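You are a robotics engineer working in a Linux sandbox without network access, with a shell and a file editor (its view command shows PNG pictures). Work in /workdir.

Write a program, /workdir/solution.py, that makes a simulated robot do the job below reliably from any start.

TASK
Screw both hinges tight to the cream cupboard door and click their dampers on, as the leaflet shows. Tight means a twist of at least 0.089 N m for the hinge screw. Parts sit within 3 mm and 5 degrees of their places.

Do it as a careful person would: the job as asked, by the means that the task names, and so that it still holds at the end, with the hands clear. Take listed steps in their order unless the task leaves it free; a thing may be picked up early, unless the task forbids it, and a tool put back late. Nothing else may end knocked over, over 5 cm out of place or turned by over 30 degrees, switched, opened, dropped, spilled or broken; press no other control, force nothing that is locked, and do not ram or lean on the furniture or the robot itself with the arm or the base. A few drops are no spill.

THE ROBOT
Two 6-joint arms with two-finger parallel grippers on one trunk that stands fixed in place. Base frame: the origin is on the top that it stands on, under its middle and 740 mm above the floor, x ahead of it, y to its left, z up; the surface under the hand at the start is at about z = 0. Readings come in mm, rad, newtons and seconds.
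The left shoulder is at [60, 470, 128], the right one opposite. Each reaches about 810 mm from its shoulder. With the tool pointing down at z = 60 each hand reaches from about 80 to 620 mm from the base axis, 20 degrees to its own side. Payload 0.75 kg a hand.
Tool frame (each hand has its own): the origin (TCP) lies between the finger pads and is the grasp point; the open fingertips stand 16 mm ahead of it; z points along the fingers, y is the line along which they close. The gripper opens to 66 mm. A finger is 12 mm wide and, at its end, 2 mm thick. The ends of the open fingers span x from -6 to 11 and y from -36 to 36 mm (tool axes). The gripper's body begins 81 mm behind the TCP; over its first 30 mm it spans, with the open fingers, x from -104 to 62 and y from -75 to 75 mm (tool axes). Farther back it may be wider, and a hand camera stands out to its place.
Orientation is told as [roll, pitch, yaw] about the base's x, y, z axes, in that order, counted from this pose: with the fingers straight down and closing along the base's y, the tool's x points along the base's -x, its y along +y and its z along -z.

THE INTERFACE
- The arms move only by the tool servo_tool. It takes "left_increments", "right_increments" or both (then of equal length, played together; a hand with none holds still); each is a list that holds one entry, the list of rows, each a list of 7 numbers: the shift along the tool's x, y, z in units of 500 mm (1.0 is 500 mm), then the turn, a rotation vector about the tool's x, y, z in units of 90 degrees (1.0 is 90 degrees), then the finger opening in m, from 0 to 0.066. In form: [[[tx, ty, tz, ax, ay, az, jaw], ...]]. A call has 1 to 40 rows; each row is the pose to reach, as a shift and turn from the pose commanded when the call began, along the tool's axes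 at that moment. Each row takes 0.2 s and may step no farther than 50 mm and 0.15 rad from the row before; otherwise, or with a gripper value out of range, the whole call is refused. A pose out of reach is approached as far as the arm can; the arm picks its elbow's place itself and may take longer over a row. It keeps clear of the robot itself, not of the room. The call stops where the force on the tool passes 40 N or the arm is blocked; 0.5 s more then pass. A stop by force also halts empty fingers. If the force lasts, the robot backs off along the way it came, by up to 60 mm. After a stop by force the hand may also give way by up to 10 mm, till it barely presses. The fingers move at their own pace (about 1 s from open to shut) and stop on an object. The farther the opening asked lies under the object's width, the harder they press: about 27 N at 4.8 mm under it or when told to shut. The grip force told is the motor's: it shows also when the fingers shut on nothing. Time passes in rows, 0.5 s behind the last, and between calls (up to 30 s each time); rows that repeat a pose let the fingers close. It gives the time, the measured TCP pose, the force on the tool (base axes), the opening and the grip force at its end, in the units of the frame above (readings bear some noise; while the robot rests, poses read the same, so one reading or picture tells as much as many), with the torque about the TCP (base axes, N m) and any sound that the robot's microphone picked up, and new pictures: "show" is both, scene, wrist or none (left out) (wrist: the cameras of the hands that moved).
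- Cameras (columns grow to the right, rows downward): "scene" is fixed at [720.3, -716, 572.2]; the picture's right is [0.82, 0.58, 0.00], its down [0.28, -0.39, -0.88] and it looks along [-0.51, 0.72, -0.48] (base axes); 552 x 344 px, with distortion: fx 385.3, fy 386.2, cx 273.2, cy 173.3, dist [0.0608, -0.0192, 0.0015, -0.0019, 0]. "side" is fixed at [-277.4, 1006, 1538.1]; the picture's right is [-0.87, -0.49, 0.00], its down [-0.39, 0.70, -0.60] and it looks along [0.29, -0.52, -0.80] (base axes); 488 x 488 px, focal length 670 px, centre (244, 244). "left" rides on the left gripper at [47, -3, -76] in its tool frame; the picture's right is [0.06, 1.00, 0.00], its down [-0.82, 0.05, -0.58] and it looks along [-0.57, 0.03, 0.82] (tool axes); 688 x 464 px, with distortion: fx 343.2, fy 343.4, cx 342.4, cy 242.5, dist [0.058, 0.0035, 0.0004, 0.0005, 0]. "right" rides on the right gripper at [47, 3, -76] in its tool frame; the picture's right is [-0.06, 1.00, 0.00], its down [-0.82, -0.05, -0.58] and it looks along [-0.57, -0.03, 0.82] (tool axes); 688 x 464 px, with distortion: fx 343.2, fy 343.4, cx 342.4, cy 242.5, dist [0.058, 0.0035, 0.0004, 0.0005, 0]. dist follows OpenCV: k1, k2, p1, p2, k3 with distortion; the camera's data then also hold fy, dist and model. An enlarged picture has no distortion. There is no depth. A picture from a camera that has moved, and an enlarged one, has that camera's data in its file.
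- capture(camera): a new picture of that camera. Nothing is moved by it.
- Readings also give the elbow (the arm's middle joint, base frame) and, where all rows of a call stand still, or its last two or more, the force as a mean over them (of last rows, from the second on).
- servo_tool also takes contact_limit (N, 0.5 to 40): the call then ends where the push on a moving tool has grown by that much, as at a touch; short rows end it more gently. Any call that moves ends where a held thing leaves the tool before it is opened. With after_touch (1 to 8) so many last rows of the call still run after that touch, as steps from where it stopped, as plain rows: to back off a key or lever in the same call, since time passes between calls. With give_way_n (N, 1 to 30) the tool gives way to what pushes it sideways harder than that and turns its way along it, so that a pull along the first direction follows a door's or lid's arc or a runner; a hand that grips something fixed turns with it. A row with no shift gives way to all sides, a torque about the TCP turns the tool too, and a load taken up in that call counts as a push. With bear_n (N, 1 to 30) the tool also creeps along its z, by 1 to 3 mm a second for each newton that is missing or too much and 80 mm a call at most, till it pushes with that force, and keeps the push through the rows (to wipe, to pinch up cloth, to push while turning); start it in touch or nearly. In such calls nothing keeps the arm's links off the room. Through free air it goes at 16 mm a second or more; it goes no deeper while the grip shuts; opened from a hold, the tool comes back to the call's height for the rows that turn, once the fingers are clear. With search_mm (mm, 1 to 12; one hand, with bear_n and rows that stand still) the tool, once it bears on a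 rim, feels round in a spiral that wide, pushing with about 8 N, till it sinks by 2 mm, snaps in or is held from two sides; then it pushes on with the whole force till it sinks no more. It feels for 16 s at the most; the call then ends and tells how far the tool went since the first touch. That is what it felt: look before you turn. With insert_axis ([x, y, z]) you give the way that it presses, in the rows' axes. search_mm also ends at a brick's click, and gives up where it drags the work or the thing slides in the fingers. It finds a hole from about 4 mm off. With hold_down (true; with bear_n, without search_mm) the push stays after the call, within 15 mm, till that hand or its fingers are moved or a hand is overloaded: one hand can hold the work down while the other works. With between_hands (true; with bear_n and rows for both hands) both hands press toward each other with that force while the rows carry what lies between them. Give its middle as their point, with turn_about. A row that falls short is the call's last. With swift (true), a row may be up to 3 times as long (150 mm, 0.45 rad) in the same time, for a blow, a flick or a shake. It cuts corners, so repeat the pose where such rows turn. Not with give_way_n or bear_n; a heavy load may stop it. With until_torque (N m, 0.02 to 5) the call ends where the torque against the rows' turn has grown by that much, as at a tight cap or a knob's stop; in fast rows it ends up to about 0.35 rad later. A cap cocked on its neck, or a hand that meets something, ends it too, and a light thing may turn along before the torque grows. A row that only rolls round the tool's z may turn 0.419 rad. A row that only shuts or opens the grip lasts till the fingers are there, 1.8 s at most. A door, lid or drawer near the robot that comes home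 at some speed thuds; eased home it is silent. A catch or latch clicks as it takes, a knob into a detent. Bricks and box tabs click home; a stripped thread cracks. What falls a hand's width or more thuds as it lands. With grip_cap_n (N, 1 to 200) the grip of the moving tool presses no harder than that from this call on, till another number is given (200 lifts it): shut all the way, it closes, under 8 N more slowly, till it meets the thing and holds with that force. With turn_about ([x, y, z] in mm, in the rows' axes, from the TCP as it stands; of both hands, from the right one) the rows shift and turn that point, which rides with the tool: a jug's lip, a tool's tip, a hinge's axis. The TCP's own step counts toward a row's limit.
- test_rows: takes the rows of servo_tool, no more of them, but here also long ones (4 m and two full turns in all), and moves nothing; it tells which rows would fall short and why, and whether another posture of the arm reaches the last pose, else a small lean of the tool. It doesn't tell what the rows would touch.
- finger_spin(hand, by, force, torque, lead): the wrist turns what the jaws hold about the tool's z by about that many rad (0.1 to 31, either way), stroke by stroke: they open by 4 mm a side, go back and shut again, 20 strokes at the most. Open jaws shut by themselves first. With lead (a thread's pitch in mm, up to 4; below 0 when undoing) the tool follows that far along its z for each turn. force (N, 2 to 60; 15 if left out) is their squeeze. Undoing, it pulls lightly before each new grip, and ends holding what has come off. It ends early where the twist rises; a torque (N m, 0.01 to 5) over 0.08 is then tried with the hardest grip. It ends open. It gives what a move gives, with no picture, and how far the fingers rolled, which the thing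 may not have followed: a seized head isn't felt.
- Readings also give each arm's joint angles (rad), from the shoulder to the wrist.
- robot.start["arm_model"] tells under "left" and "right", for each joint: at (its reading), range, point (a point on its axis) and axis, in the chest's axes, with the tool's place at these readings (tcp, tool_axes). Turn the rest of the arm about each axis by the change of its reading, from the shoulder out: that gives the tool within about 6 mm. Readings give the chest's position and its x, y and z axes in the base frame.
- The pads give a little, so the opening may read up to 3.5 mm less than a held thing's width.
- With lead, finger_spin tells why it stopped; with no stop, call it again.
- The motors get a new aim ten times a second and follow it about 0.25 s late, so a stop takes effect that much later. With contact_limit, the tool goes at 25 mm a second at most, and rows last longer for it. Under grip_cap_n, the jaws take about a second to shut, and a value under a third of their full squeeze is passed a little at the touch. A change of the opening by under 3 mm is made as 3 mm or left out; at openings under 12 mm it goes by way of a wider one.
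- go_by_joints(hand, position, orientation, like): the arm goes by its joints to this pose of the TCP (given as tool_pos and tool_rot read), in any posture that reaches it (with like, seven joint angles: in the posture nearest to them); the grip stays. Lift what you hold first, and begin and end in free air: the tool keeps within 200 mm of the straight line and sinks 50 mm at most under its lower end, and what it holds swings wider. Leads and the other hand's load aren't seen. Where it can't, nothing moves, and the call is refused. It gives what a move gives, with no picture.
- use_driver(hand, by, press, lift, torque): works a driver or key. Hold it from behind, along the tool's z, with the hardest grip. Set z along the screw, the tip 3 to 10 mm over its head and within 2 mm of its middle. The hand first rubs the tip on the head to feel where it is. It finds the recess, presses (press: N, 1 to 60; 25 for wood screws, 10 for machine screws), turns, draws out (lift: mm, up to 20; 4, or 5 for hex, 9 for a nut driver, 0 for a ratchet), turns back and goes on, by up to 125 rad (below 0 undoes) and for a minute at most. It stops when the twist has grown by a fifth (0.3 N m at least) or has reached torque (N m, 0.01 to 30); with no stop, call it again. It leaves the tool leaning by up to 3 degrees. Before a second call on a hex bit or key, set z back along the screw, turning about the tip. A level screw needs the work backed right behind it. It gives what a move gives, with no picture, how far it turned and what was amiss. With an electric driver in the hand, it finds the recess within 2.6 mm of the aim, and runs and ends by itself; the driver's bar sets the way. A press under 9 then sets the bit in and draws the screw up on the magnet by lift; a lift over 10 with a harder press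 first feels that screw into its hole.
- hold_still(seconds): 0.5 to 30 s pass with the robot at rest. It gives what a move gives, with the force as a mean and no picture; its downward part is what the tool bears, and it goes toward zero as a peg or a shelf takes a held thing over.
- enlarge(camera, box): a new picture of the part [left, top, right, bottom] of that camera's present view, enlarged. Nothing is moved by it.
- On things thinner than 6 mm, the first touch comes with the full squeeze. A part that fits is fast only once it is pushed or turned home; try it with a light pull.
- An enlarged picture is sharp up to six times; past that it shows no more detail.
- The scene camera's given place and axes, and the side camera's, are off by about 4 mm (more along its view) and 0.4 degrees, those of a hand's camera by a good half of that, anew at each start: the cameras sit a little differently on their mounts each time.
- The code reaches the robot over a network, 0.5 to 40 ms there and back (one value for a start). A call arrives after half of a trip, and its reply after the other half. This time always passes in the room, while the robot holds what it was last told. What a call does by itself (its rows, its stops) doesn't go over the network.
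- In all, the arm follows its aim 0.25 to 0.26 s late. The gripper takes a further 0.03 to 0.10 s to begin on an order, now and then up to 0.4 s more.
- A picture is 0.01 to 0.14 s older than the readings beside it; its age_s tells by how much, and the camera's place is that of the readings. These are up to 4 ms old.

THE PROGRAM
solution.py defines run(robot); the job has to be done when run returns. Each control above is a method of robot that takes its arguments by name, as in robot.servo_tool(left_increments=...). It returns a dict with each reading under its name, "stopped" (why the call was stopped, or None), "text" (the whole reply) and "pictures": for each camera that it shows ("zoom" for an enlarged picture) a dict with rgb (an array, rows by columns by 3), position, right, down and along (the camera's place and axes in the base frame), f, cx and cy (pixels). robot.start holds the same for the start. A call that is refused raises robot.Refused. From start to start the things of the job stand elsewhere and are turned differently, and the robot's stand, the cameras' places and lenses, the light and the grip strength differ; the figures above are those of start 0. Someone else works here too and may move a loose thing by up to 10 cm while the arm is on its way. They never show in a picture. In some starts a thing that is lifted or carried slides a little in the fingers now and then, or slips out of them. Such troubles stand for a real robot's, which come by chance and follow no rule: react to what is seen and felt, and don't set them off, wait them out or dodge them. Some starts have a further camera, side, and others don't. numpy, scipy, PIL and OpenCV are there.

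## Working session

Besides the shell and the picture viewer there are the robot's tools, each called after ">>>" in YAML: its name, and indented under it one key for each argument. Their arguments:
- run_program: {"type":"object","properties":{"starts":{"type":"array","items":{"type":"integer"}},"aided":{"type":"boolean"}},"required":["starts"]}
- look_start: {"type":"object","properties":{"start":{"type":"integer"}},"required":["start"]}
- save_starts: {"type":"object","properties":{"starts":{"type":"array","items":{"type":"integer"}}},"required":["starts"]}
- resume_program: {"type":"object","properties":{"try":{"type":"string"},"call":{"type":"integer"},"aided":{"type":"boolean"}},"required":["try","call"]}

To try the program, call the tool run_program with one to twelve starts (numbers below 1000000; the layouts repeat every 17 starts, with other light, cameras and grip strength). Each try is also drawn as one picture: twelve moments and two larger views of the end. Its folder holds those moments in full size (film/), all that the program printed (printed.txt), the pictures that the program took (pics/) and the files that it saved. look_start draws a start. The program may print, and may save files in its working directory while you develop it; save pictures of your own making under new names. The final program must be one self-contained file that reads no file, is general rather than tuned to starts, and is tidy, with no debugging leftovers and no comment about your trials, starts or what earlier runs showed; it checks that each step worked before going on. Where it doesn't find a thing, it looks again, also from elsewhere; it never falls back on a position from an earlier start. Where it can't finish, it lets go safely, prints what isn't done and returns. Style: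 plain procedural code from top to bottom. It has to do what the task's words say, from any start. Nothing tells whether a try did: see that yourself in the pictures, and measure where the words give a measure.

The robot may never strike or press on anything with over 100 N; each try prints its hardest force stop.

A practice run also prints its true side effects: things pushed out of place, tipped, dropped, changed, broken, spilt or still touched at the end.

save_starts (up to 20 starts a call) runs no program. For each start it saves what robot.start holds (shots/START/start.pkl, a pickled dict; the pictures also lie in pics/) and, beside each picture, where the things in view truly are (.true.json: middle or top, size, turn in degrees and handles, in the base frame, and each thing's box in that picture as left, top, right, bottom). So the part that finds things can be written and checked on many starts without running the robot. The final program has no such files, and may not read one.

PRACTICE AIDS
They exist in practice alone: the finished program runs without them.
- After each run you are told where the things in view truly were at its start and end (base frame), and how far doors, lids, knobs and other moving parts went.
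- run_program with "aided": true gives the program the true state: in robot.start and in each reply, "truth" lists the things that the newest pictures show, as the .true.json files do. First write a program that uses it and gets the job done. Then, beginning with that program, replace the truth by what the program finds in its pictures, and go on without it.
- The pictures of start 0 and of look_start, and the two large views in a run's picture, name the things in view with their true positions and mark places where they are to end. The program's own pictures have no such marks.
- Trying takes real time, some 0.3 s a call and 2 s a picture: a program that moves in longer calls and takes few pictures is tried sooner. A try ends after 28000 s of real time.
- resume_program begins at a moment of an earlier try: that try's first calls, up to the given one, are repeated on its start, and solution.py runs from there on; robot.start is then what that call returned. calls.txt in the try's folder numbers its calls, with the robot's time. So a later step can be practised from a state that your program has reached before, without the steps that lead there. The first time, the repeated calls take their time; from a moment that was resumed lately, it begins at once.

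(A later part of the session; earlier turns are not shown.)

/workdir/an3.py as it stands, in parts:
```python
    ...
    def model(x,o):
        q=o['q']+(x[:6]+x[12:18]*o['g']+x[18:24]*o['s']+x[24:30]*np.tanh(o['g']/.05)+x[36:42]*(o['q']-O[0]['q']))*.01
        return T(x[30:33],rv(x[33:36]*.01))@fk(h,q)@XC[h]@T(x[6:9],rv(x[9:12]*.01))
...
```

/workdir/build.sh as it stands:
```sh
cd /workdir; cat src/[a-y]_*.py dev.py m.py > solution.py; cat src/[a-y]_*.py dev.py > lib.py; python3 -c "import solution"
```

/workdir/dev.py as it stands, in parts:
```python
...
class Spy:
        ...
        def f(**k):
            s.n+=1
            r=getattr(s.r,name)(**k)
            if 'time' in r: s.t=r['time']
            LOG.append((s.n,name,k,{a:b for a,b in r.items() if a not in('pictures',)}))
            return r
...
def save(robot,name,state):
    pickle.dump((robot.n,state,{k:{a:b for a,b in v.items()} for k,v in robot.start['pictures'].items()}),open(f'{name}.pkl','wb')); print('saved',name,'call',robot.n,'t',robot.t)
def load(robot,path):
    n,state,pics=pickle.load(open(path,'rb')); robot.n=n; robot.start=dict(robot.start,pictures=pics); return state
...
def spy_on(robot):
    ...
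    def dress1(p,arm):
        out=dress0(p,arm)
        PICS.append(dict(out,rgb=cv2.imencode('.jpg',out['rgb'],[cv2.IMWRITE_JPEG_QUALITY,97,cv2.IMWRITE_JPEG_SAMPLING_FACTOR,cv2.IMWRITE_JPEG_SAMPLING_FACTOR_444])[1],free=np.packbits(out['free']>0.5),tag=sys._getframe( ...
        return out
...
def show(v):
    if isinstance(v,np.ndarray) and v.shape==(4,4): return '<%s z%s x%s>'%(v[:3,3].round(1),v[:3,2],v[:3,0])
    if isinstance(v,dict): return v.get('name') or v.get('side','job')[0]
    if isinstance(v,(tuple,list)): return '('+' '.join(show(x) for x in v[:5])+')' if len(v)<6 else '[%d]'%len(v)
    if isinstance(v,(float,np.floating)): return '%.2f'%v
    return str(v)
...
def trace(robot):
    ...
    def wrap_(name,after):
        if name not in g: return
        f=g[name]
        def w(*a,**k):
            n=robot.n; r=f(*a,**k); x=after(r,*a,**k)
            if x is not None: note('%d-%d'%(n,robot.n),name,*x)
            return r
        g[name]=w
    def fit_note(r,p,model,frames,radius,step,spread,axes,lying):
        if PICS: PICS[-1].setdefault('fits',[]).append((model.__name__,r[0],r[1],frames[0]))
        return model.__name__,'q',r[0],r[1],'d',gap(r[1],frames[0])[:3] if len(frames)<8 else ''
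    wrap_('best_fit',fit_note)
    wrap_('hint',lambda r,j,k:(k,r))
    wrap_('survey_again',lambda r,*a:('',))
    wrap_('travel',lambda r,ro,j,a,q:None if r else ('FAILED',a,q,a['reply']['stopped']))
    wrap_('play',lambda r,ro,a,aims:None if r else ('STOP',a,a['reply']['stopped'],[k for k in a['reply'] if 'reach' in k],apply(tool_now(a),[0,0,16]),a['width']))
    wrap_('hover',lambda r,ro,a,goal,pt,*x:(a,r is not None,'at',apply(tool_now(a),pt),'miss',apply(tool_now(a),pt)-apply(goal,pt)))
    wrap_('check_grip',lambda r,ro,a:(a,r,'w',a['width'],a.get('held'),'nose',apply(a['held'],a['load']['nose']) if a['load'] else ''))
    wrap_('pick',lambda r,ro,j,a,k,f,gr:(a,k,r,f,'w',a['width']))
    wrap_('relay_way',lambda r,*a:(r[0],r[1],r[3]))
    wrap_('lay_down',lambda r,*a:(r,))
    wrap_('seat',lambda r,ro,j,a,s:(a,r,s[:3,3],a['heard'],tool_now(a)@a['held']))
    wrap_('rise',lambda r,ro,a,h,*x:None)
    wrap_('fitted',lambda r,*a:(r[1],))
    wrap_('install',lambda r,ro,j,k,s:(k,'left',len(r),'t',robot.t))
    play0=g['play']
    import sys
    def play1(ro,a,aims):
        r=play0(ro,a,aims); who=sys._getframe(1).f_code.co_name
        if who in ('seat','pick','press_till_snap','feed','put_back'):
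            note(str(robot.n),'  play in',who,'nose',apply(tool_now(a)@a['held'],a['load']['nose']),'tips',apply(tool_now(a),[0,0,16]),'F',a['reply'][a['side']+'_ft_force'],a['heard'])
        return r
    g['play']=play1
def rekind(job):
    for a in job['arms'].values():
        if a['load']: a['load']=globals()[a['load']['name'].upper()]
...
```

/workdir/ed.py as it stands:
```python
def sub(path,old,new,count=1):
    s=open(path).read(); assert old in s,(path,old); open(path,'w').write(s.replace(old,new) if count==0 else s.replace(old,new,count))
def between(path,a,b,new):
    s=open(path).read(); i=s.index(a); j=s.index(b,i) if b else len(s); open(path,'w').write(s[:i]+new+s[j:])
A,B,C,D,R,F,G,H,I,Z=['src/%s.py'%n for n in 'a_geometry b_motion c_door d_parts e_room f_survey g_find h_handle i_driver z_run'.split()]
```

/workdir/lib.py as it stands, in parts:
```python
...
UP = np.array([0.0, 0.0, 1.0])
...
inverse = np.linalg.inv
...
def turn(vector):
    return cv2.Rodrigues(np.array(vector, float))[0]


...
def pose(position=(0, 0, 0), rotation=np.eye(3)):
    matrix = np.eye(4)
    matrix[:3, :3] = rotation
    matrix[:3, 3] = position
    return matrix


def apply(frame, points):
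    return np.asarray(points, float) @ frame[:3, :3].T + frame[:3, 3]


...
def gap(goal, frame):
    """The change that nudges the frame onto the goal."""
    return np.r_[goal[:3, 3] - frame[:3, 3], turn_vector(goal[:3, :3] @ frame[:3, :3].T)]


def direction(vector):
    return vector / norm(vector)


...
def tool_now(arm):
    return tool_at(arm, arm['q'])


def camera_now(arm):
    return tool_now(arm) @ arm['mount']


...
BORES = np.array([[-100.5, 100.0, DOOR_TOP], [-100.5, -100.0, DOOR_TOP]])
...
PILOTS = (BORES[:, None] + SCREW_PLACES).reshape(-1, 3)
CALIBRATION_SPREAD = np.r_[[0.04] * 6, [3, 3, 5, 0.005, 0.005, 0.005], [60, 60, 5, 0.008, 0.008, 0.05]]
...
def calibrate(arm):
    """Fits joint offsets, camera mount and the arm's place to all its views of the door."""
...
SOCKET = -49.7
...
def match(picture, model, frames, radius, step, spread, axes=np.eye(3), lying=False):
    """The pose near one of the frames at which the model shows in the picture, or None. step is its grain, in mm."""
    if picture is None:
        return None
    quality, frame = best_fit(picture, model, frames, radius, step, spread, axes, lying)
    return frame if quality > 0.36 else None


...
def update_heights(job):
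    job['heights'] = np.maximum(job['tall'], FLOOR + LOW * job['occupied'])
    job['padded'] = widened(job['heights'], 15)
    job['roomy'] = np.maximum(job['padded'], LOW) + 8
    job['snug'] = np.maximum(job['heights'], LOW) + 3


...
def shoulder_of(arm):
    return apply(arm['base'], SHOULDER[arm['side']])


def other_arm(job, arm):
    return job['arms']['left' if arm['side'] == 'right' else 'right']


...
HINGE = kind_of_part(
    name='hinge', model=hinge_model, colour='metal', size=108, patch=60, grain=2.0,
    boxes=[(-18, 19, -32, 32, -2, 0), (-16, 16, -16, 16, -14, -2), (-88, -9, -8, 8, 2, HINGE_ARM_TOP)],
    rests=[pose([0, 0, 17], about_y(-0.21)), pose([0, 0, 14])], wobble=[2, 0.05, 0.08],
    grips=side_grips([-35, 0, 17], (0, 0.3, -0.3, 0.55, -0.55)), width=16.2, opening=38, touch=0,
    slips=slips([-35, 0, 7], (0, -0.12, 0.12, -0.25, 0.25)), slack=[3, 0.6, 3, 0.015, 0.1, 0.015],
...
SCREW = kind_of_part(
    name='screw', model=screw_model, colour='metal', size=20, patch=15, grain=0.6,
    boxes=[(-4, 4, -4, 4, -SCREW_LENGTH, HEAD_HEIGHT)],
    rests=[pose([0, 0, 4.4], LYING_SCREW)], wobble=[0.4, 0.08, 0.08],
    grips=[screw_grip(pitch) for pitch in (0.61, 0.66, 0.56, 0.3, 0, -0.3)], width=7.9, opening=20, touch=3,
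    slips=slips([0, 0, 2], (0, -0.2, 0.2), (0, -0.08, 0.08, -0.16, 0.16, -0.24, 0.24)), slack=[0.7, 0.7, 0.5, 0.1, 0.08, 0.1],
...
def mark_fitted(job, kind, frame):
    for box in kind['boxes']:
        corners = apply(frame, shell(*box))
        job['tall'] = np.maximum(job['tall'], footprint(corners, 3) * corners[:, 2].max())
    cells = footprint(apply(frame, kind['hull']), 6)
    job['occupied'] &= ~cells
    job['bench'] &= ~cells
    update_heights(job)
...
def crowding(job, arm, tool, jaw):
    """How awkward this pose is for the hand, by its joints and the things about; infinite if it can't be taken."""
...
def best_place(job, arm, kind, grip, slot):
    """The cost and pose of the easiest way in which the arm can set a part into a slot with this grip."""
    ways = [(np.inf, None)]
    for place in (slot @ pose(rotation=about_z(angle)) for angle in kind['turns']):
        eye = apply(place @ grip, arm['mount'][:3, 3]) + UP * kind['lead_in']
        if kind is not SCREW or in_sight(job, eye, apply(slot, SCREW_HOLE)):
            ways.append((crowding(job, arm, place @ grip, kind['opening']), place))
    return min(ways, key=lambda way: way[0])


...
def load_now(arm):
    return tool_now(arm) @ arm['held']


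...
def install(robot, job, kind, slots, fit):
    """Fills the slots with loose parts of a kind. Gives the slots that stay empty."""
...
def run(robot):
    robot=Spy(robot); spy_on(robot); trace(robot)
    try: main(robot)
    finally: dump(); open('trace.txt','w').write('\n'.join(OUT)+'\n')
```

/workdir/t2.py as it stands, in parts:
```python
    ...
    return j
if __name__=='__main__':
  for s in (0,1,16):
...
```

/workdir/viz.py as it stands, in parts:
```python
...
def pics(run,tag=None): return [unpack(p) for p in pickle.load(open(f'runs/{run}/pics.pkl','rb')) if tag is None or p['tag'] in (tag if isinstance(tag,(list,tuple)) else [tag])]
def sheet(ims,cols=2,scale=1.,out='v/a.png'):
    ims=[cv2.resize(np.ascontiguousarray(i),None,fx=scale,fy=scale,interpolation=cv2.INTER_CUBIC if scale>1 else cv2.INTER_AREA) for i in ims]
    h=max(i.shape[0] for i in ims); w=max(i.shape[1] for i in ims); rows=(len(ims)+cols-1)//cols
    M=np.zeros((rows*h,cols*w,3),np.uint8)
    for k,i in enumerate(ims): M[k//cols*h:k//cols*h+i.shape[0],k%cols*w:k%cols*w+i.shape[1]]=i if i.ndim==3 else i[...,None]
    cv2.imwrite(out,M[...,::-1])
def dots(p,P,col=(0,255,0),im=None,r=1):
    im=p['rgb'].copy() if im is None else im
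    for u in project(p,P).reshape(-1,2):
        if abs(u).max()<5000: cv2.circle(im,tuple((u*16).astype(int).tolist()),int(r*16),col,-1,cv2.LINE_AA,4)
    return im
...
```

```bash
cd /workdir && python3 - <<'E'
from ed import *
sub(H,'''            ways.append((crowding(job, arm, place @ grip, kind['opening']), place))
''','''            toward_other = direction((eye - place[:3, 3])[:2]) @ direction((shoulder_of(other_arm(job, arm)) - place[:3, 3])[:2])
            ways.append((crowding(job, arm, place @ grip, kind['opening']) + (kind is SCREW) * 10 * max(toward_other - 0.7, 0), place))
''')
sub('dev.py',"def rekind(job):",'''def upgrade(job,hinges=True):
    for a in job['arms'].values():
        if len(a['fit'])==24: a['fit']=np.delete(a['fit'],range(6,12)); a['failures']=[]; calibrate(a)
    if hinges:
        job['tall'][(job['tall']<40)]=0
        for s in HINGE_SLOTS: mark_fitted(job,HINGE,s)
    update_heights(job); return job
def rekind(job):''')
between('dev.py',"    wrap_('check_grip'","    wrap_('relay_way'","""    def held(a): return 'held',a['held'][:3,3],'p%.0f'%np.degrees(np.arctan2(-a['held'][0,2],-a['held'][2,2])),'skew%.0f'%np.degrees(a['held'][1,2]),'w',a['width']
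    wrap_('find_load',lambda r,p,a,m:(a,r,*held(a),'at',load_now(a)[:3,3]))
    wrap_('register',lambda r,p,a,*x:(a,r,a['base'][:3,3]-(pose(a['fit'][12:15]*CALIBRATION_SPREAD[12:15],turn(a['fit'][15:]*CALIBRATION_SPREAD[15:]))@a['first base'])[:3,3]))
    wrap_('sight_screw',lambda r,ro,a,w,h:(a,r,*held(a),'tip',apply(load_now(a),[0,0,-15])-h[:3,3],'axis',load_now(a)[:3,2]))
    wrap_('post_watcher',lambda r,ro,j,w,t,e:(w,r,camera_now(w)[:3,3]-t,e-t))
    wrap_('choose_way',lambda r,*a:(r[0],r[2]))
    wrap_('pick',lambda r,ro,j,a,k,f,gr:(a,k,r,f[:3,3],'w',a['width']))
    for nm in ('push_screw_in','start_screw','fit_hinge','click_damper_on','set_in'): wrap_(nm,lambda r,ro,j,a,*x:(a,r,x[-1][:3,3] if nm!='set_in' and hasattr(x[-1],'shape') else '',a['heard']))
""")
sub('dev.py',"    wrap_('seat',lambda r,ro,j,a,s:(a,r,s[:3,3],a['heard'],tool_now(a)@a['held']))\n","")
sub('dev.py',"    wrap_('fitted',lambda r,*a:(r[1],))\n","    wrap_('seen_near',lambda r,ro,a,k,s:(None if r is None else gap(r,s),))\n")
sub('dev.py',"lambda r,ro,j,k,s:(k,'left'","lambda r,ro,j,k,s,f:(k,'left'")
sub('dev.py',"('seat','pick',","('set_in','push_screw_in','pick',")
sub('dev.py',"return '<%s z%s x%s>'%(v[:3,3].round(1),v[:3,2],v[:3,0])","return '<%s z%s>'%(v[:3,3].round(1),v[:3,2])")
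sub('dev.py',"""        if PICS: PICS[-1].setdefault('fits',[]).append((model.__name__,r[0],r[1],frames[0]))
""","""        for P in PICS[-2:]:
            if P['n']==p.get('n'): P.setdefault('fits',[]).append((model.__name__,r[0],P['pose']@inverse(p['pose'])@r[1],frames[0]))
""")
sub('dev.py',"        out=dress0(p,arm)\n","        out=dict(dress0(p,arm),n=robot.n)\n")
E
cat > head.py <<'E'
HINGE_SLOTS=[pose(b+UP*2.8) for b in BORES[::-1]]
SCREW_SLOTS=[pose(p+UP*12.6) for p in PILOTS]
DAMPER_SLOTS=[h@pose([SOCKET,0,10.8]) for h in HINGE_SLOTS]
E
cp m.py m_full.py; (cat head.py; cat <<'E'
def main(robot):
    job=upgrade(load(robot,'runs/041_start16/hinges.pkl'))
    install(robot,job,SCREW,SCREW_SLOTS,start_screw)
    save(robot,'screws',job)
E
) > m.py; sh build.sh
```

```text
(no output)
```

>>> resume_program:
  try: "041_start16"
  call: 186
  aided: true

```text
start 16: the program crashed; ended at 421 s after 0 calls; force stops 0; side effects: none; picture: runs/042_start16/film.png
truly, at the start (base frame, mm): cup hinge middle [238.0, 321.0, 15.0], turned 79.0 degrees; cup hinge middle [419.0, 385.0, 11.0], turned -116.0 degrees; hinge damper middle [505.0, 218.0, 9.0], turned 7.0 degrees; hinge screw middle [166.0, -133.0, 3.0], turned -178.0 degrees; hinge screw middle [145.0, -90.0, 3.0], turned -113.0 degrees; hinge damper middle [127.0, 76.0, 9.0], turned 87.0 degrees; hinge screw middle [285.0, -199.0, 9.0], turned -177.0 degrees; hinge screw middle [227.0, -191.0, 3.0], turned 43.0 degrees; cupboard door middle [430.0, -20.0, 9.0], turned -90.0 degrees; electric cross screwdriver middle [382.0, -319.0, 159.0], turned -81.0 degrees; way bar (green end pushed in: it drives in; red: o middle [377.0, -320.0, 108.0], slid to 5.0 (shut -5.0, open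 5.0); electric cross screwdriver shaft middle [383.0, -320.0, 55.0], turned to 0.0 degrees (shut 0.0, open 360.0); tool block middle [389.0, -362.0, 35.0], turned -81.0 degrees; cross screwdriver middle [395.0, -402.0, 101.0], turned -81.0 degrees; leaflet middle [696.0, -27.0, 133.0], turned -90.0 degrees
truly, at the end (base frame, mm): cup hinge middle [294.0, -120.0, 22.0], turned -90.0 degrees; cup hinge middle [295.0, 80.0, 22.0], turned -90.0 degrees; hinge damper middle [505.0, 218.0, 9.0], turned 7.0 degrees; hinge screw middle [166.0, -133.0, 3.0], turned -178.0 degrees; hinge screw middle [145.0, -90.0, 3.0], turned -113.0 degrees; hinge damper middle [127.0, 76.0, 9.0], turned 87.0 degrees; hinge screw middle [285.0, -199.0, 9.0], turned -177.0 degrees; hinge screw middle [227.0, -191.0, 3.0], turned 43.0 degrees; cupboard door middle [430.0, -20.0, 9.0], turned -90.0 degrees; way bar (green end pushed in: it drives in; red: o middle [377.0, -320.0, 108.0], slid to 5.0 (shut -5.0, open 5.0); electric cross screwdriver middle [382.0, -319.0, 159.0], turned -81.0 degrees; tool block middle [389.0, -362.0, 35.0], turned -81.0 degrees; cross screwdriver middle [395.0, -402.0, 101.0], turned -81.0 degrees; leaflet middle [696.0, -27.0, 133.0], turned -90.0 degrees
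truly, parts that move: way bar (green end pushed in: it drives in; red: o slides from -5 (shut) to 5 (open) mm: 5 at the start, 5 to 5 on the way, 5 at the end; electric cross screwdriver shaft turns from 0 (shut) to 360 (open) degrees: 0 at the start, 0 to 0 on the way, 0 at the end
Traceback (most recent call last):
  File "solution.py", line 1817, in run
    try: main(robot)
         ~~~~^^^^^^^
  File "solution.py", line 1823, in main
    job=upgrade(load(robot,'runs/041_start16/hinges.pkl'))
                ~~~~^^^^^^^^^^^^^^^^^^^^^^^^^^^^^^^^^^^^^
  File "solution.py", line 1738, in load
    n,state,pics=pickle.load(open(path,'rb')); robot.n=n; robot.start=dict(robot.start,pictures=pics); return state
                             ~~~~^^^^^^^^^^^
FileNotFoundError: [Errno 2] No such file or directory: 'runs/041_start16/hinges.pkl'
```

```bash
cd /workdir && sed -i "s#pickle.load(open(path,'rb')); robot.n=n#pickle.load(open('/workdir/'+path,'rb')); robot.n=n#" dev.py && sh build.sh
```

```text
(no output)
```

>>> resume_program:
  try: "041_start16"
  call: 186
  aided: true

```text
start 16: the program ran to its end; ended at 2012 s after 653 calls; force stops 0; side effects: none; picture: runs/043_start16/film.png
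truly, at the start (base frame, mm): cup hinge middle [238.0, 321.0, 15.0], turned 79.0 degrees; cup hinge middle [419.0, 385.0, 11.0], turned -116.0 degrees; hinge damper middle [505.0, 218.0, 9.0], turned 7.0 degrees; hinge screw middle [166.0, -133.0, 3.0], turned -178.0 degrees; hinge screw middle [145.0, -90.0, 3.0], turned -113.0 degrees; hinge damper middle [127.0, 76.0, 9.0], turned 87.0 degrees; hinge screw middle [285.0, -199.0, 9.0], turned -177.0 degrees; hinge screw middle [227.0, -191.0, 3.0], turned 43.0 degrees; cupboard door middle [430.0, -20.0, 9.0], turned -90.0 degrees; electric cross screwdriver middle [382.0, -319.0, 159.0], turned -81.0 degrees; way bar (green end pushed in: it drives in; red: o middle [377.0, -320.0, 108.0], slid to 5.0 (shut -5.0, open 5.0); electric cross screwdriver shaft middle [383.0, -320.0, 55.0], turned to 0.0 degrees (shut 0.0, open 360.0); tool block middle [389.0, -362.0, 35.0], turned -81.0 degrees; cross screwdriver middle [395.0, -402.0, 101.0], turned -81.0 degrees; leaflet middle [696.0, -27.0, 133.0], turned -90.0 degrees
truly, at the end (base frame, mm): cup hinge middle [294.0, -120.0, 22.0], turned -90.0 degrees; cup hinge middle [295.0, 80.0, 22.0], turned -90.0 degrees; hinge damper middle [505.0, 218.0, 9.0], turned 7.0 degrees; hinge screw middle [336.0, 56.0, 25.0], turned -99.0 degrees; hinge screw middle [340.0, -101.0, 23.0], turned -144.0 degrees; hinge damper middle [127.0, 76.0, 9.0], turned 87.0 degrees; hinge screw middle [285.0, -199.0, 9.0], turned -177.0 degrees; hinge screw middle [336.0, 104.0, 25.0], turned -78.0 degrees; cross screwdriver middle [395.0, -402.0, 101.0], turned -81.0 degrees; tool block middle [389.0, -362.0, 35.0], turned -81.0 degrees; way bar (green end pushed in: it drives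 in; red: o middle [377.0, -320.0, 108.0], slid to 5.0 (shut -5.0, open 5.0); electric cross screwdriver middle [382.0, -319.0, 159.0], turned -81.0 degrees
truly, parts that move: way bar (green end pushed in: it drives in; red: o slides from -5 (shut) to 5 (open) mm: 5 at the start, 5 to 5 on the way, 5 at the end; electric cross screwdriver shaft turns from 0 (shut) to 360 (open) degrees: 0 at the start, 0 to 0 on the way, 0 at the end
saved screws call 839 t 2012.1
```

```bash
cd /workdir; wc -l runs/043_start16/trace.txt; grep -v -E 'best_fit|hover' runs/043_start16/trace.txt | cut -c1-150 | head -120
```

```text
422 runs/043_start16/trace.txt
186-186 hint screw [-288.  -69.    0.]
188-188 relay_way 3.41 r <[-195.    15.     4.4] z[ 0.97 -0.19  0.16]>
188-188 choose_way r None
191-191 relay_way inf None None
191-191 choose_way None None
191-191 hint screw [-207. -168.    0.]
193-193 choose_way r 0
198   play in pick nose [-194.61 -172.02    1.87] tips [-209.45 -167.82    3.6 ] F (-4.60 -4.20 18.90) 
202-202 find_load r True held [ 2.33  0.21 15.1 ] p50 skew4 w 7.80 at [-206.5  -169.57   33.63]
195-202 pick r screw True [-208.9  -169.44    4.  ] w 7.80
204-204 find_load r True held [ 2.55  0.33 14.51] p50 skew4 w 7.80 at [-94.33 123.79  55.17]
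206-208 post_watcher l True [152.08 171.97 111.56] [ 49.72 -87.1   45.49]
210-210 register r True [ 1.16 -0.78 -2.76]
210-210 find_load r True held [ 3.31  0.4  13.03] p52 skew4 w 7.80 at [-92.45 121.83  37.2 ]
210-210 register l True [-0.4   0.28  0.11]
208-210 sight_screw r True held [ 2.29  0.34 15.18] p50 skew4 w 7.80 tip [ 0.96 -0.37  0.78] axis [-0.    0.01  1.  ]
215-215 register r True [ 1.13  0.48 -0.22]
215-215 find_load r True held [ 2.68  0.39 14.14] p50 skew4 w 7.80 at [-94.42 124.39  42.17]
215-215 register l True [-0.76  0.81 -0.21]
213-215 sight_screw r True held [ 2.22  0.36 15.09] p51 skew4 w 7.80 tip [-0.34  1.02  6.11] axis [-0.01  0.02  1.  ]
219-219 register r True [ 1.21  0.47 -0.32]
219-219 find_load r True held [ 2.74  0.4  13.74] p51 skew4 w 7.80 at [-93.53 122.62  40.37]
219-219 register l True [-0.96  1.08 -0.36]
217-219 sight_screw r True held [ 2.26  0.37 14.74] p51 skew4 w 7.80 tip [ 0.32 -0.43  4.32] axis [ 0.01 -0.    1.  ]
220   play in push_screw_in nose [-94.26 124.03  16.54] tips [-94.93 126.2   32.5 ] F (-0.90 -2.60 7.40) 
221-221 find_load r True held [ 2.31  0.42 14.82] p51 skew4 w 7.80 at [-94.16 123.92  31.45]
204-221 push_screw_in r True  
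202-226 start_screw r True  
226-226 hint screw [-267. -114.    0.]
230-230 choose_way r 0
234   play in pick nose [-269.11 -120.19   -0.09] tips [-261.22 -106.99    2.01] F (1.90 4.50 12.40) 
238-238 find_load r True held [ 3.14  0.14 14.64] p53 skew10 w 7.80 at [-265.75 -105.28   33.34]
232-238 pick r screw True [-262.24 -107.43    3.55] w 7.80
240-240 find_load r True held [ 3.15  0.06 14.66] p68 skew10 w 7.80 at [-94.93  75.5   54.2 ]
240-241 push_screw_in r False  
244-244 find_load r True held [ 3.3   0.15 14.6 ] p55 skew9 w 7.80 at [-94.5   75.44  54.37]
244-245 push_screw_in r False  
248-248 find_load r True held [ 3.46  0.13 14.15] p53 skew9 w 7.80 at [-93.55  75.81  55.33]
251-253 post_watcher l True [165.89 154.48 122.27] [ 50.17 -86.82  40.99]
255-255 register r True [ 0.79 -0.62 -2.28]
255-255 find_load r True held [ 3.21  0.19 13.9 ] p62 skew9 w 7.80 at [-94.07  75.57  37.83]
255-255 register l True [-0.24  0.26 -0.01]
253-255 sight_screw r True held [ 2.92  0.17 14.5 ] p54 skew9 w 7.80 tip [ 0.29 -0.25  1.9 ] axis [-0.01  0.03  1.  ]
256   play in push_screw_in nose [-94.26  75.45  14.71] tips [-95.62  78.48  31.1 ] F (0.20 -0.60 7.50) 
257-257 find_load r True held [ 3.4   0.21 14.23] p54 skew9 w 7.80 at [-94.26  75.27  29.49]
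248-257 push_screw_in r True  
238-262 start_screw r True  
262-262 hint screw [-147. -180.    0.]
266-266 hint screw [-330.   93.    0.]
269-269 hint screw [ 75. 255.   0.]
272-272 hint screw [-144. -165.    0.]
275-275 hint screw [ 144. -183.    0.]
278-278 hint screw [-279.  -81.    0.]
280-280 relay_way 2.91 r <[-315.  -105.     4.4] z[-0.9  -0.41  0.16]>
280-280 choose_way r None
283-283 relay_way inf None None
283-283 choose_way None None
283-283 hint screw [-291.  -54.    0.]
285-285 relay_way 3.03 r <[-330.  -108.     4.4] z[-0.9  -0.41  0.16]>
285-285 choose_way r None
290   play in pick nose [-280.4  -77.4    5.7] tips [-290.58  -62.63    2.78] F (-0.30 -0.50 12.50) 
294-294 find_load r True held [ 2.75  0.55 12.79] p91 skew-3 w 7.80 at [-285.59  -62.19   33.2 ]
287-294 pick r screw True [-289.05  -65.33    4.72] w 7.80
294-294 relay_way inf None None
294-294 relay_way inf None None
294-294 relay_way inf None None
294-294 relay_way inf None None
294-299 lay_down <[-285.6  -62.2    6.5] z[-0.5   0.85  0.15]>
299-299 relay_way inf None None
299-299 choose_way None None
299-299 hint screw [-273.  -66.    0.]
303-303 relay_way 8.62 r <[-279.  -177.     4.4] z[-0.99 -0.06  0.16]>
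303-303 choose_way r None
306-306 relay_way inf None None
306-306 choose_way None None
306-306 hint screw [ 168. -219.    0.]
309-309 hint screw [-396.  633.    0.]
314-314 hint screw [-276.  -51.    0.]
318-318 relay_way inf None None
318-318 choose_way None None
318-318 hint screw [-381.  633.    0.]
321-321 hint screw [-339.  633.    0.]
323-323 hint screw [-264.  -78.    0.]
326-326 hint screw [-267.  633.    0.]
329-329 hint screw [-300.  633.    0.]
329-330 play STOP l None (left hand out of reach, approached as far as the arm can) [-254.1   576.45   98.18] 66.00
329-330 travel FAILED l [-0.14 -0.25  2.51  0.51  1.53 -0.24] None
332-332 hint screw [-285.  633.    0.]
334-334 hint screw [-315.  633.    0.]
336-336 hint screw [-366.  633.    0.]
337-363 survey_again 
363-363 hint screw [-285.  -60.    0.]
365-365 relay_way 2.66 r <[-264.  -102.     4.4] z[-0.27  0.95  0.16]>
365-365 choose_way r None
371   play in pick nose [-277.99  -72.24    4.56] tips [-286.91  -56.6     2.15] F (0.50 0.20 14.90) 
375-375 find_load r True held [ 3.41  0.57 12.82] p87 skew-4 w 7.80 at [-283.53  -58.84   32.83]
368-375 pick r screw True [-286.11  -59.64    4.15] w 7.80
375-375 relay_way inf None None
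375-375 relay_way inf None None
375-375 relay_way inf None None
375-375 relay_way inf None None
375-380 lay_down <[-283.5  -58.8    7.7] z[-0.41  0.88  0.25]>
380-380 relay_way inf None None
380-380 choose_way None None
380-380 hint screw [-276.  -72.    0.]
383-383 choose_way r 0
388   play in pick nose [-275.99  -69.89    1.98] tips [-281.13  -54.56    1.89] F (0.50 2.50 11.10) 
392-392 find_load r True held [ 2.47  0.56 13.31] p65 skew-5 w 7.80 at [-276.21  -55.62   33.03]
385-392 pick r screw True [-280.85  -55.82    5.3 ] w 7.80
394-394 find_load r True held [ 2.44  0.46 13.48] p65 skew-5 w 7.80 at [-94.33 -75.68  56.96]
400-401 post_watcher l True [134.82 195.55  98.98] [-95.99  37.71  17.19]
403-403 register r False [0. 0. 0.]
401-403 sight_screw r False held [ 2.44  0.46 13.48] p65 skew-5 w 7.80 tip [-0.21  0.25  4.4 ] axis [ 0. -0.  1.]
411-412 post_watcher l True [140.64 199.68 105.92] [-95.69  38.92  17.56]
414-414 register r False [0. 0. 0.]
412-414 sight_screw r False held [ 2.44  0.46 13.48] p65 skew-5 w 7.80 tip [0.14 1.58 4.8 ] axis [-0.   -0.01  1.  ]
416-417 post_watcher l True [ 67.84 221.22 100.6 ] [-96.14  36.93  16.35]
419-419 register r True [-0.22 -0.66  0.22]
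419-419 find_load r True held [ 2.52  0.55 13.31] p66 skew-4 w 7.80 at [-95.1  -76.76  39.76]
419-419 register l True [-0.54 -0.09  0.56]
```

```bash
cd /workdir && grep -v -E 'best_fit|hover' runs/043_start16/trace.txt | cut -c1-150 | sed -n 121,150p; cat > cards.py <<'E'
from viz import *
import sys,re
def cards(run,n0=0,n1=9999,tags=None,model='',w=330,draw=True):
    ims=[]
    for p in pics(run,tags):
        if n0<=p['n']<=n1 and 'fits' in p and re.match(model,p['fits'][0][0]):
            im=p['rgb'].copy(); t=''
            for k,(name,q,F,F0) in enumerate(p['fits']):
                m=globals()[name]; P=apply(F,m(apply(inverse(F),p['pose'][:3,3]))[0]); t+=' %.2f'%q
                if draw: dots(p,P,((0,255,0),(255,255,0),(0,255,255))[k%3],im,1.1)
            im=cv2.resize(im,None,fx=w/im.shape[1],fy=w/im.shape[1],interpolation=cv2.INTER_AREA)
            cv2.putText(im,'%s %d %s %s'%(run[9:],p['n'],p['tag'][:8],t),(4,14),0,0.5,(255,0,0),1); ims.append(im)
    return ims
if __name__=='__main__':
    # cards.py cols width run:n0-n1:tags ...
    cols,w=int(sys.argv[1]),int(sys.argv[2]); ims=[]
    for a in sys.argv[3:]:
        f=a.split(':'); n=[int(x) for x in f[1].split('-')] if len(f)>1 and f[1] else [0,9999]
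        ims+=cards(f[0],n[0],n[-1],f[2].split(',') if len(f)>2 and f[2] else None,f[3] if len(f)>3 else '',w)
    print(len(ims)); sheet(ims[:cols*int(1500/(w*0.68))],cols)
E
python3 cards.py 4 450 043_start16:209-226 043_start16:254-266 043_start16:401-403
```

```text
417-419 sight_screw r True held [ 2.12  0.53 14.14] p67 skew-4 w 7.80 tip [-0.16 -1.21  3.99] axis [0.03 0.01 1.  ]
425-425 register r False [-0.22 -0.66  0.22]
423-425 sight_screw r False held [ 2.12  0.53 14.14] p67 skew-4 w 7.80 tip [ 0.01 -0.37  4.37] axis [-0. -0.  1.]
433-434 post_watcher l True [ 69.92 237.31 111.82] [-96.78  36.28  12.15]
436-436 register r False [-0.22 -0.66  0.22]
434-436 sight_screw r False held [ 2.12  0.53 14.14] p67 skew-4 w 7.80 tip [-0.42 -1.63  2.39] axis [-0.    0.01  1.  ]
444-445 post_watcher l True [ 51.57 240.24 102.07] [-95.95  38.53  15.74]
447-447 register r False [-0.22 -0.66  0.22]
445-447 sight_screw r False held [ 2.12  0.53 14.14] p67 skew-4 w 7.80 tip [0.41 0.75 5.57] axis [-0.  0.  1.]
448-449 post_watcher l True [ 72.02 232.27 110.92] [-96.17  37.69  14.71]
451-451 register r False [-0.22 -0.66  0.22]
449-451 sight_screw r False held [ 2.12  0.53 14.14] p67 skew-4 w 7.80 tip [ 0.16 -0.09  4.21] axis [ 0.   -0.01  1.  ]
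459-460 post_watcher l True [ 96.6  174.28  95.53] [-96.11  38.4   14.85]
462-462 register r False [-0.22 -0.66  0.22]
460-462 sight_screw r False held [ 2.12  0.53 14.14] p67 skew-4 w 7.80 tip [0.09 0.25 4.55] axis [ 0. -0.  1.]
470-471 post_watcher l True [126.3  180.94 104.95] [-96.13  38.32  15.14]
473-473 register r False [-0.22 -0.66  0.22]
471-473 sight_screw r False held [ 2.12  0.53 14.14] p67 skew-4 w 7.80 tip [0.35 0.81 5.1 ] axis [-0.   -0.01  1.  ]
481-482 post_watcher l True [ 60.84 204.03 111.89] [-96.67  36.58  14.43]
484-484 register r False [-0.22 -0.66  0.22]
482-484 sight_screw r False held [ 2.12  0.53 14.14] p67 skew-4 w 7.80 tip [-0.2  -0.93  4.29] axis [-0.  0.  1.]
394-485 push_screw_in r False  
488-488 find_load r True held [ 2.45  0.49 13.39] p62 skew-2 w 7.80 at [-95.15 -76.11  55.5 ]
494-495 post_watcher l True [130.05 168.12  99.3 ] [-76.57  67.74  23.54]
497-497 register r False [-0.22 -0.66  0.22]
495-497 sight_screw r False held [ 2.45  0.49 13.39] p62 skew-2 w 7.80 tip [ 0.2  -0.41  3.81] axis [ 0. -0.  1.]
499-500 post_watcher l True [131.64 214.63 101.74] [-76.9   68.18  24.2 ]
502-502 register r True [ 0.03 -0.48  0.51]
502-502 find_load r True held [ 2.5   0.47 13.33] p68 skew-2 w 7.80 at [-94.24 -75.55  40.57]
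502-502 register l True [-0.31 -0.06  0.53]
14
```

View /workdir/v/a.png

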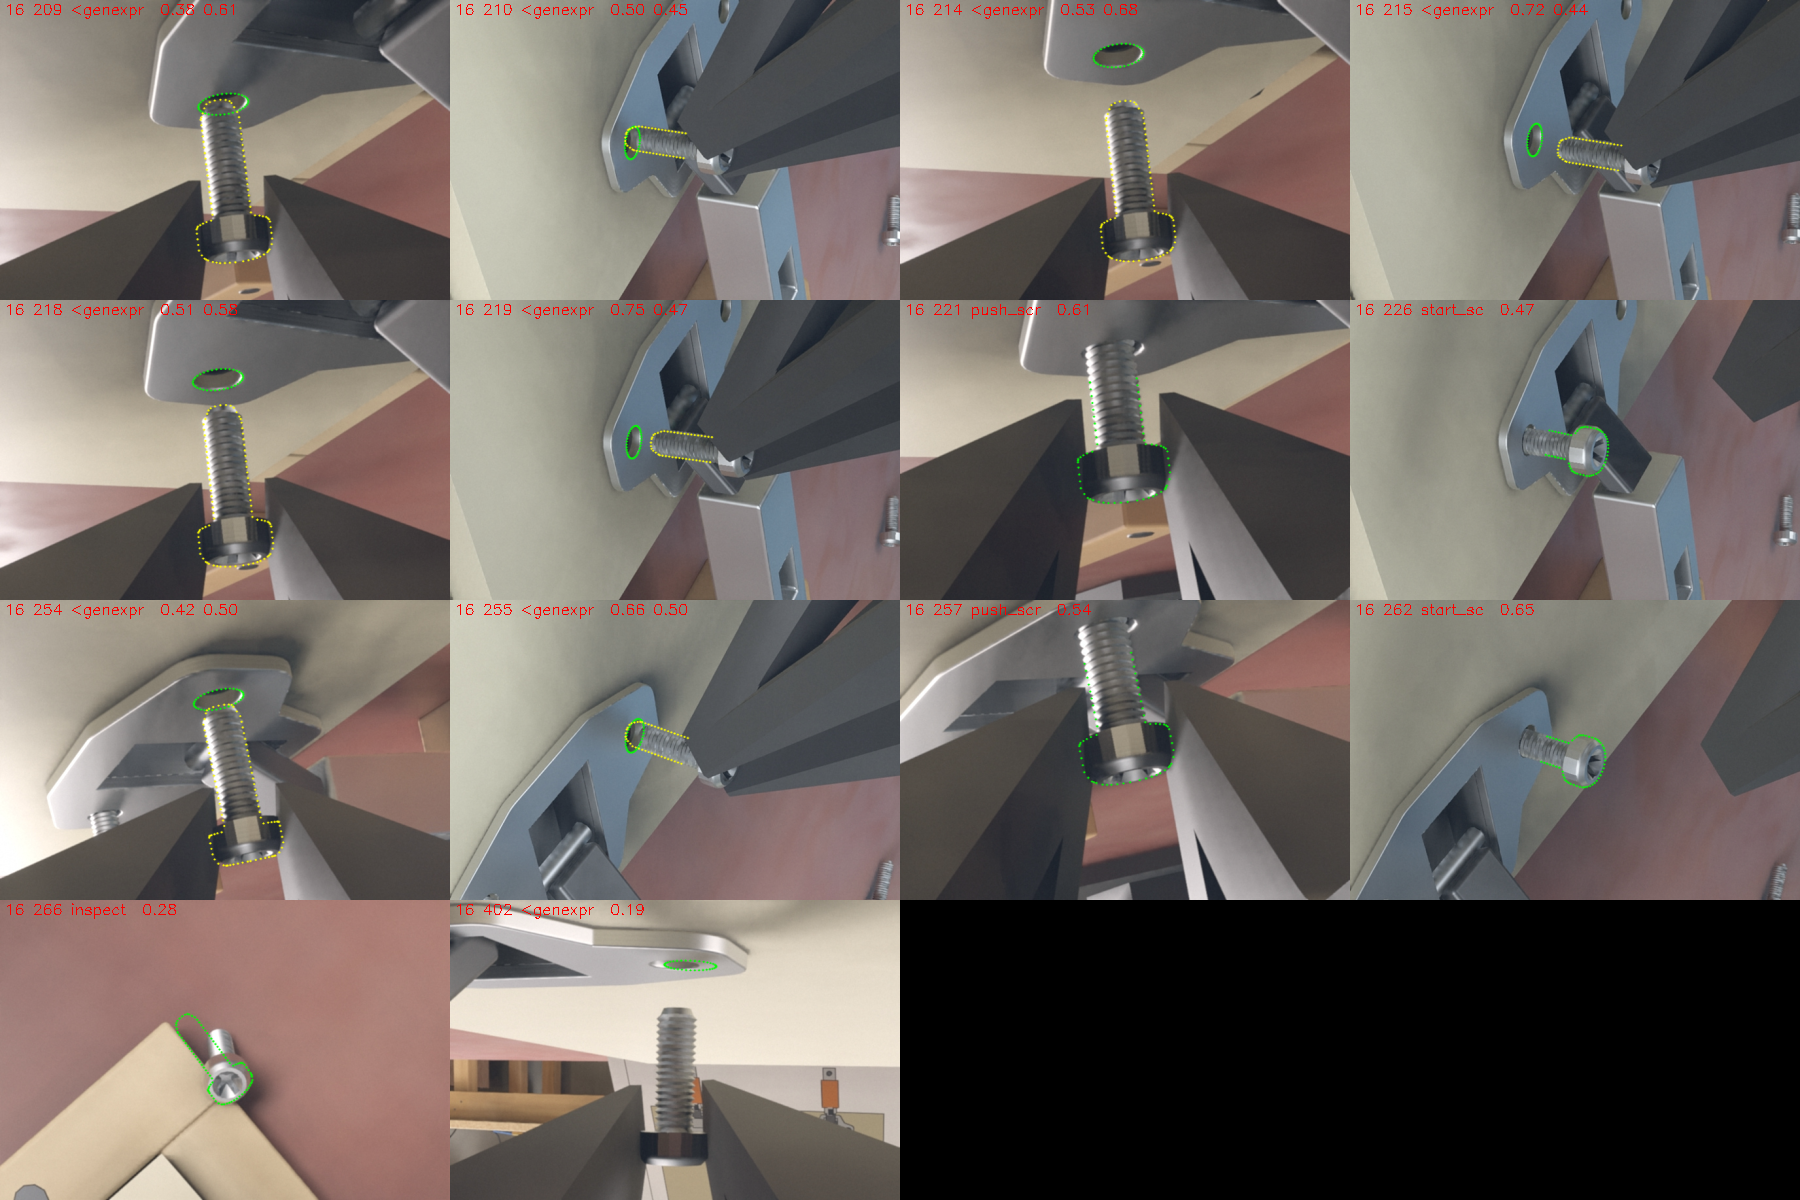

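```bash
cd /workdir && python3 - <<'E'
from viz import *
L=pickle.load(open('runs/043_start16/log.pkl','rb'))
for k,nm,args,r in L:
    if (204<=k<=219 or 249<=k<=256) and 'left_tool_pos' in r: print(k,nm,[x[:5] for x in args][:1],r['time'],r['right_tool_pos'],r['right_tool_rot'],r['left_tool_pos'])
    elif (204<=k<=219): print(k,nm,list(r)[:5])
E
```

```text
204 enlarge ['stopped', 'text', '4.63 times; it has an f, cx and cy of its own', 'truth']
205 servo_tool ['right'] 458.6 [345.4, 101.5, 56.9] [0.022, -0.911, 2.026] [308.7, 470.6, 345.7]
206 servo_tool ['right'] 461.1 [345.0, 102.0, 57.2] [0.019, -0.908, 2.033] [308.7, 470.6, 345.7]
207 servo_tool ['left_'] 468.1 [344.9, 101.4, 55.1] [0.026, -0.906, 2.026] [419.4, 231.5, 139.6]
208 servo_tool ['left_'] 470.4 [344.9, 101.1, 54.6] [0.028, -0.906, 2.024] [433.6, 205.9, 93.1]
209 enlarge ['stopped', 'text', '3.69 times; it has an f, cx and cy of its own', 'truth']
210 enlarge ['stopped', 'text', '5.89 times; it has an f, cx and cy of its own', 'truth']
211 servo_tool ['right'] 473.4 [345.7, 100.6, 59.5] [0.017, -0.918, 2.026] [433.2, 205.7, 92.6]
212 servo_tool ['right'] 475.9 [343.9, 102.4, 60.5] [0.019, -0.923, 2.033] [433.0, 205.8, 92.3]
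213 servo_tool ['right'] 478.4 [343.9, 101.9, 59.7] [0.009, -0.918, 2.037] [432.7, 205.7, 91.9]
214 enlarge ['stopped', 'text', '3.69 times; it has an f, cx and cy of its own', 'truth']
215 enlarge ['stopped', 'text', '5.89 times; it has an f, cx and cy of its own', 'truth']
216 servo_tool ['right'] 481.4 [345.3, 99.1, 56.6] [0.003, -0.932, 2.042] [432.5, 205.5, 91.5]
217 servo_tool ['right'] 483.9 [345.0, 100.0, 57.4] [0.007, -0.934, 2.037] [432.3, 205.5, 91.2]
218 enlarge ['stopped', 'text', '3.69 times; it has an f, cx and cy of its own', 'truth']
219 enlarge ['stopped', 'text', '5.89 times; it has an f, cx and cy of its own', 'truth']
249 servo_tool ['right'] 549.9 [347.8, 53.1, 54.3] [0.157, -0.948, 1.908] [308.4, 471.4, 345.5]
250 servo_tool ['right'] 552.4 [347.1, 54.1, 56.0] [0.146, -0.949, 1.918] [308.3, 471.4, 345.6]
251 servo_tool ['right'] 554.9 [346.1, 54.2, 55.2] [0.143, -0.944, 1.923] [308.3, 471.4, 345.6]
252 servo_tool ['left_'] 562.1 [346.0, 53.5, 53.2] [0.15, -0.942, 1.916] [423.7, 195.6, 134.7]
253 servo_tool ['left_'] 564.0 [346.0, 53.3, 52.8] [0.152, -0.942, 1.916] [425.6, 165.5, 105.0]
256 servo_tool ['right'] 566.3 [346.3, 53.7, 46.9] [0.138, -0.948, 1.934] [425.8, 165.2, 105.0]
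```

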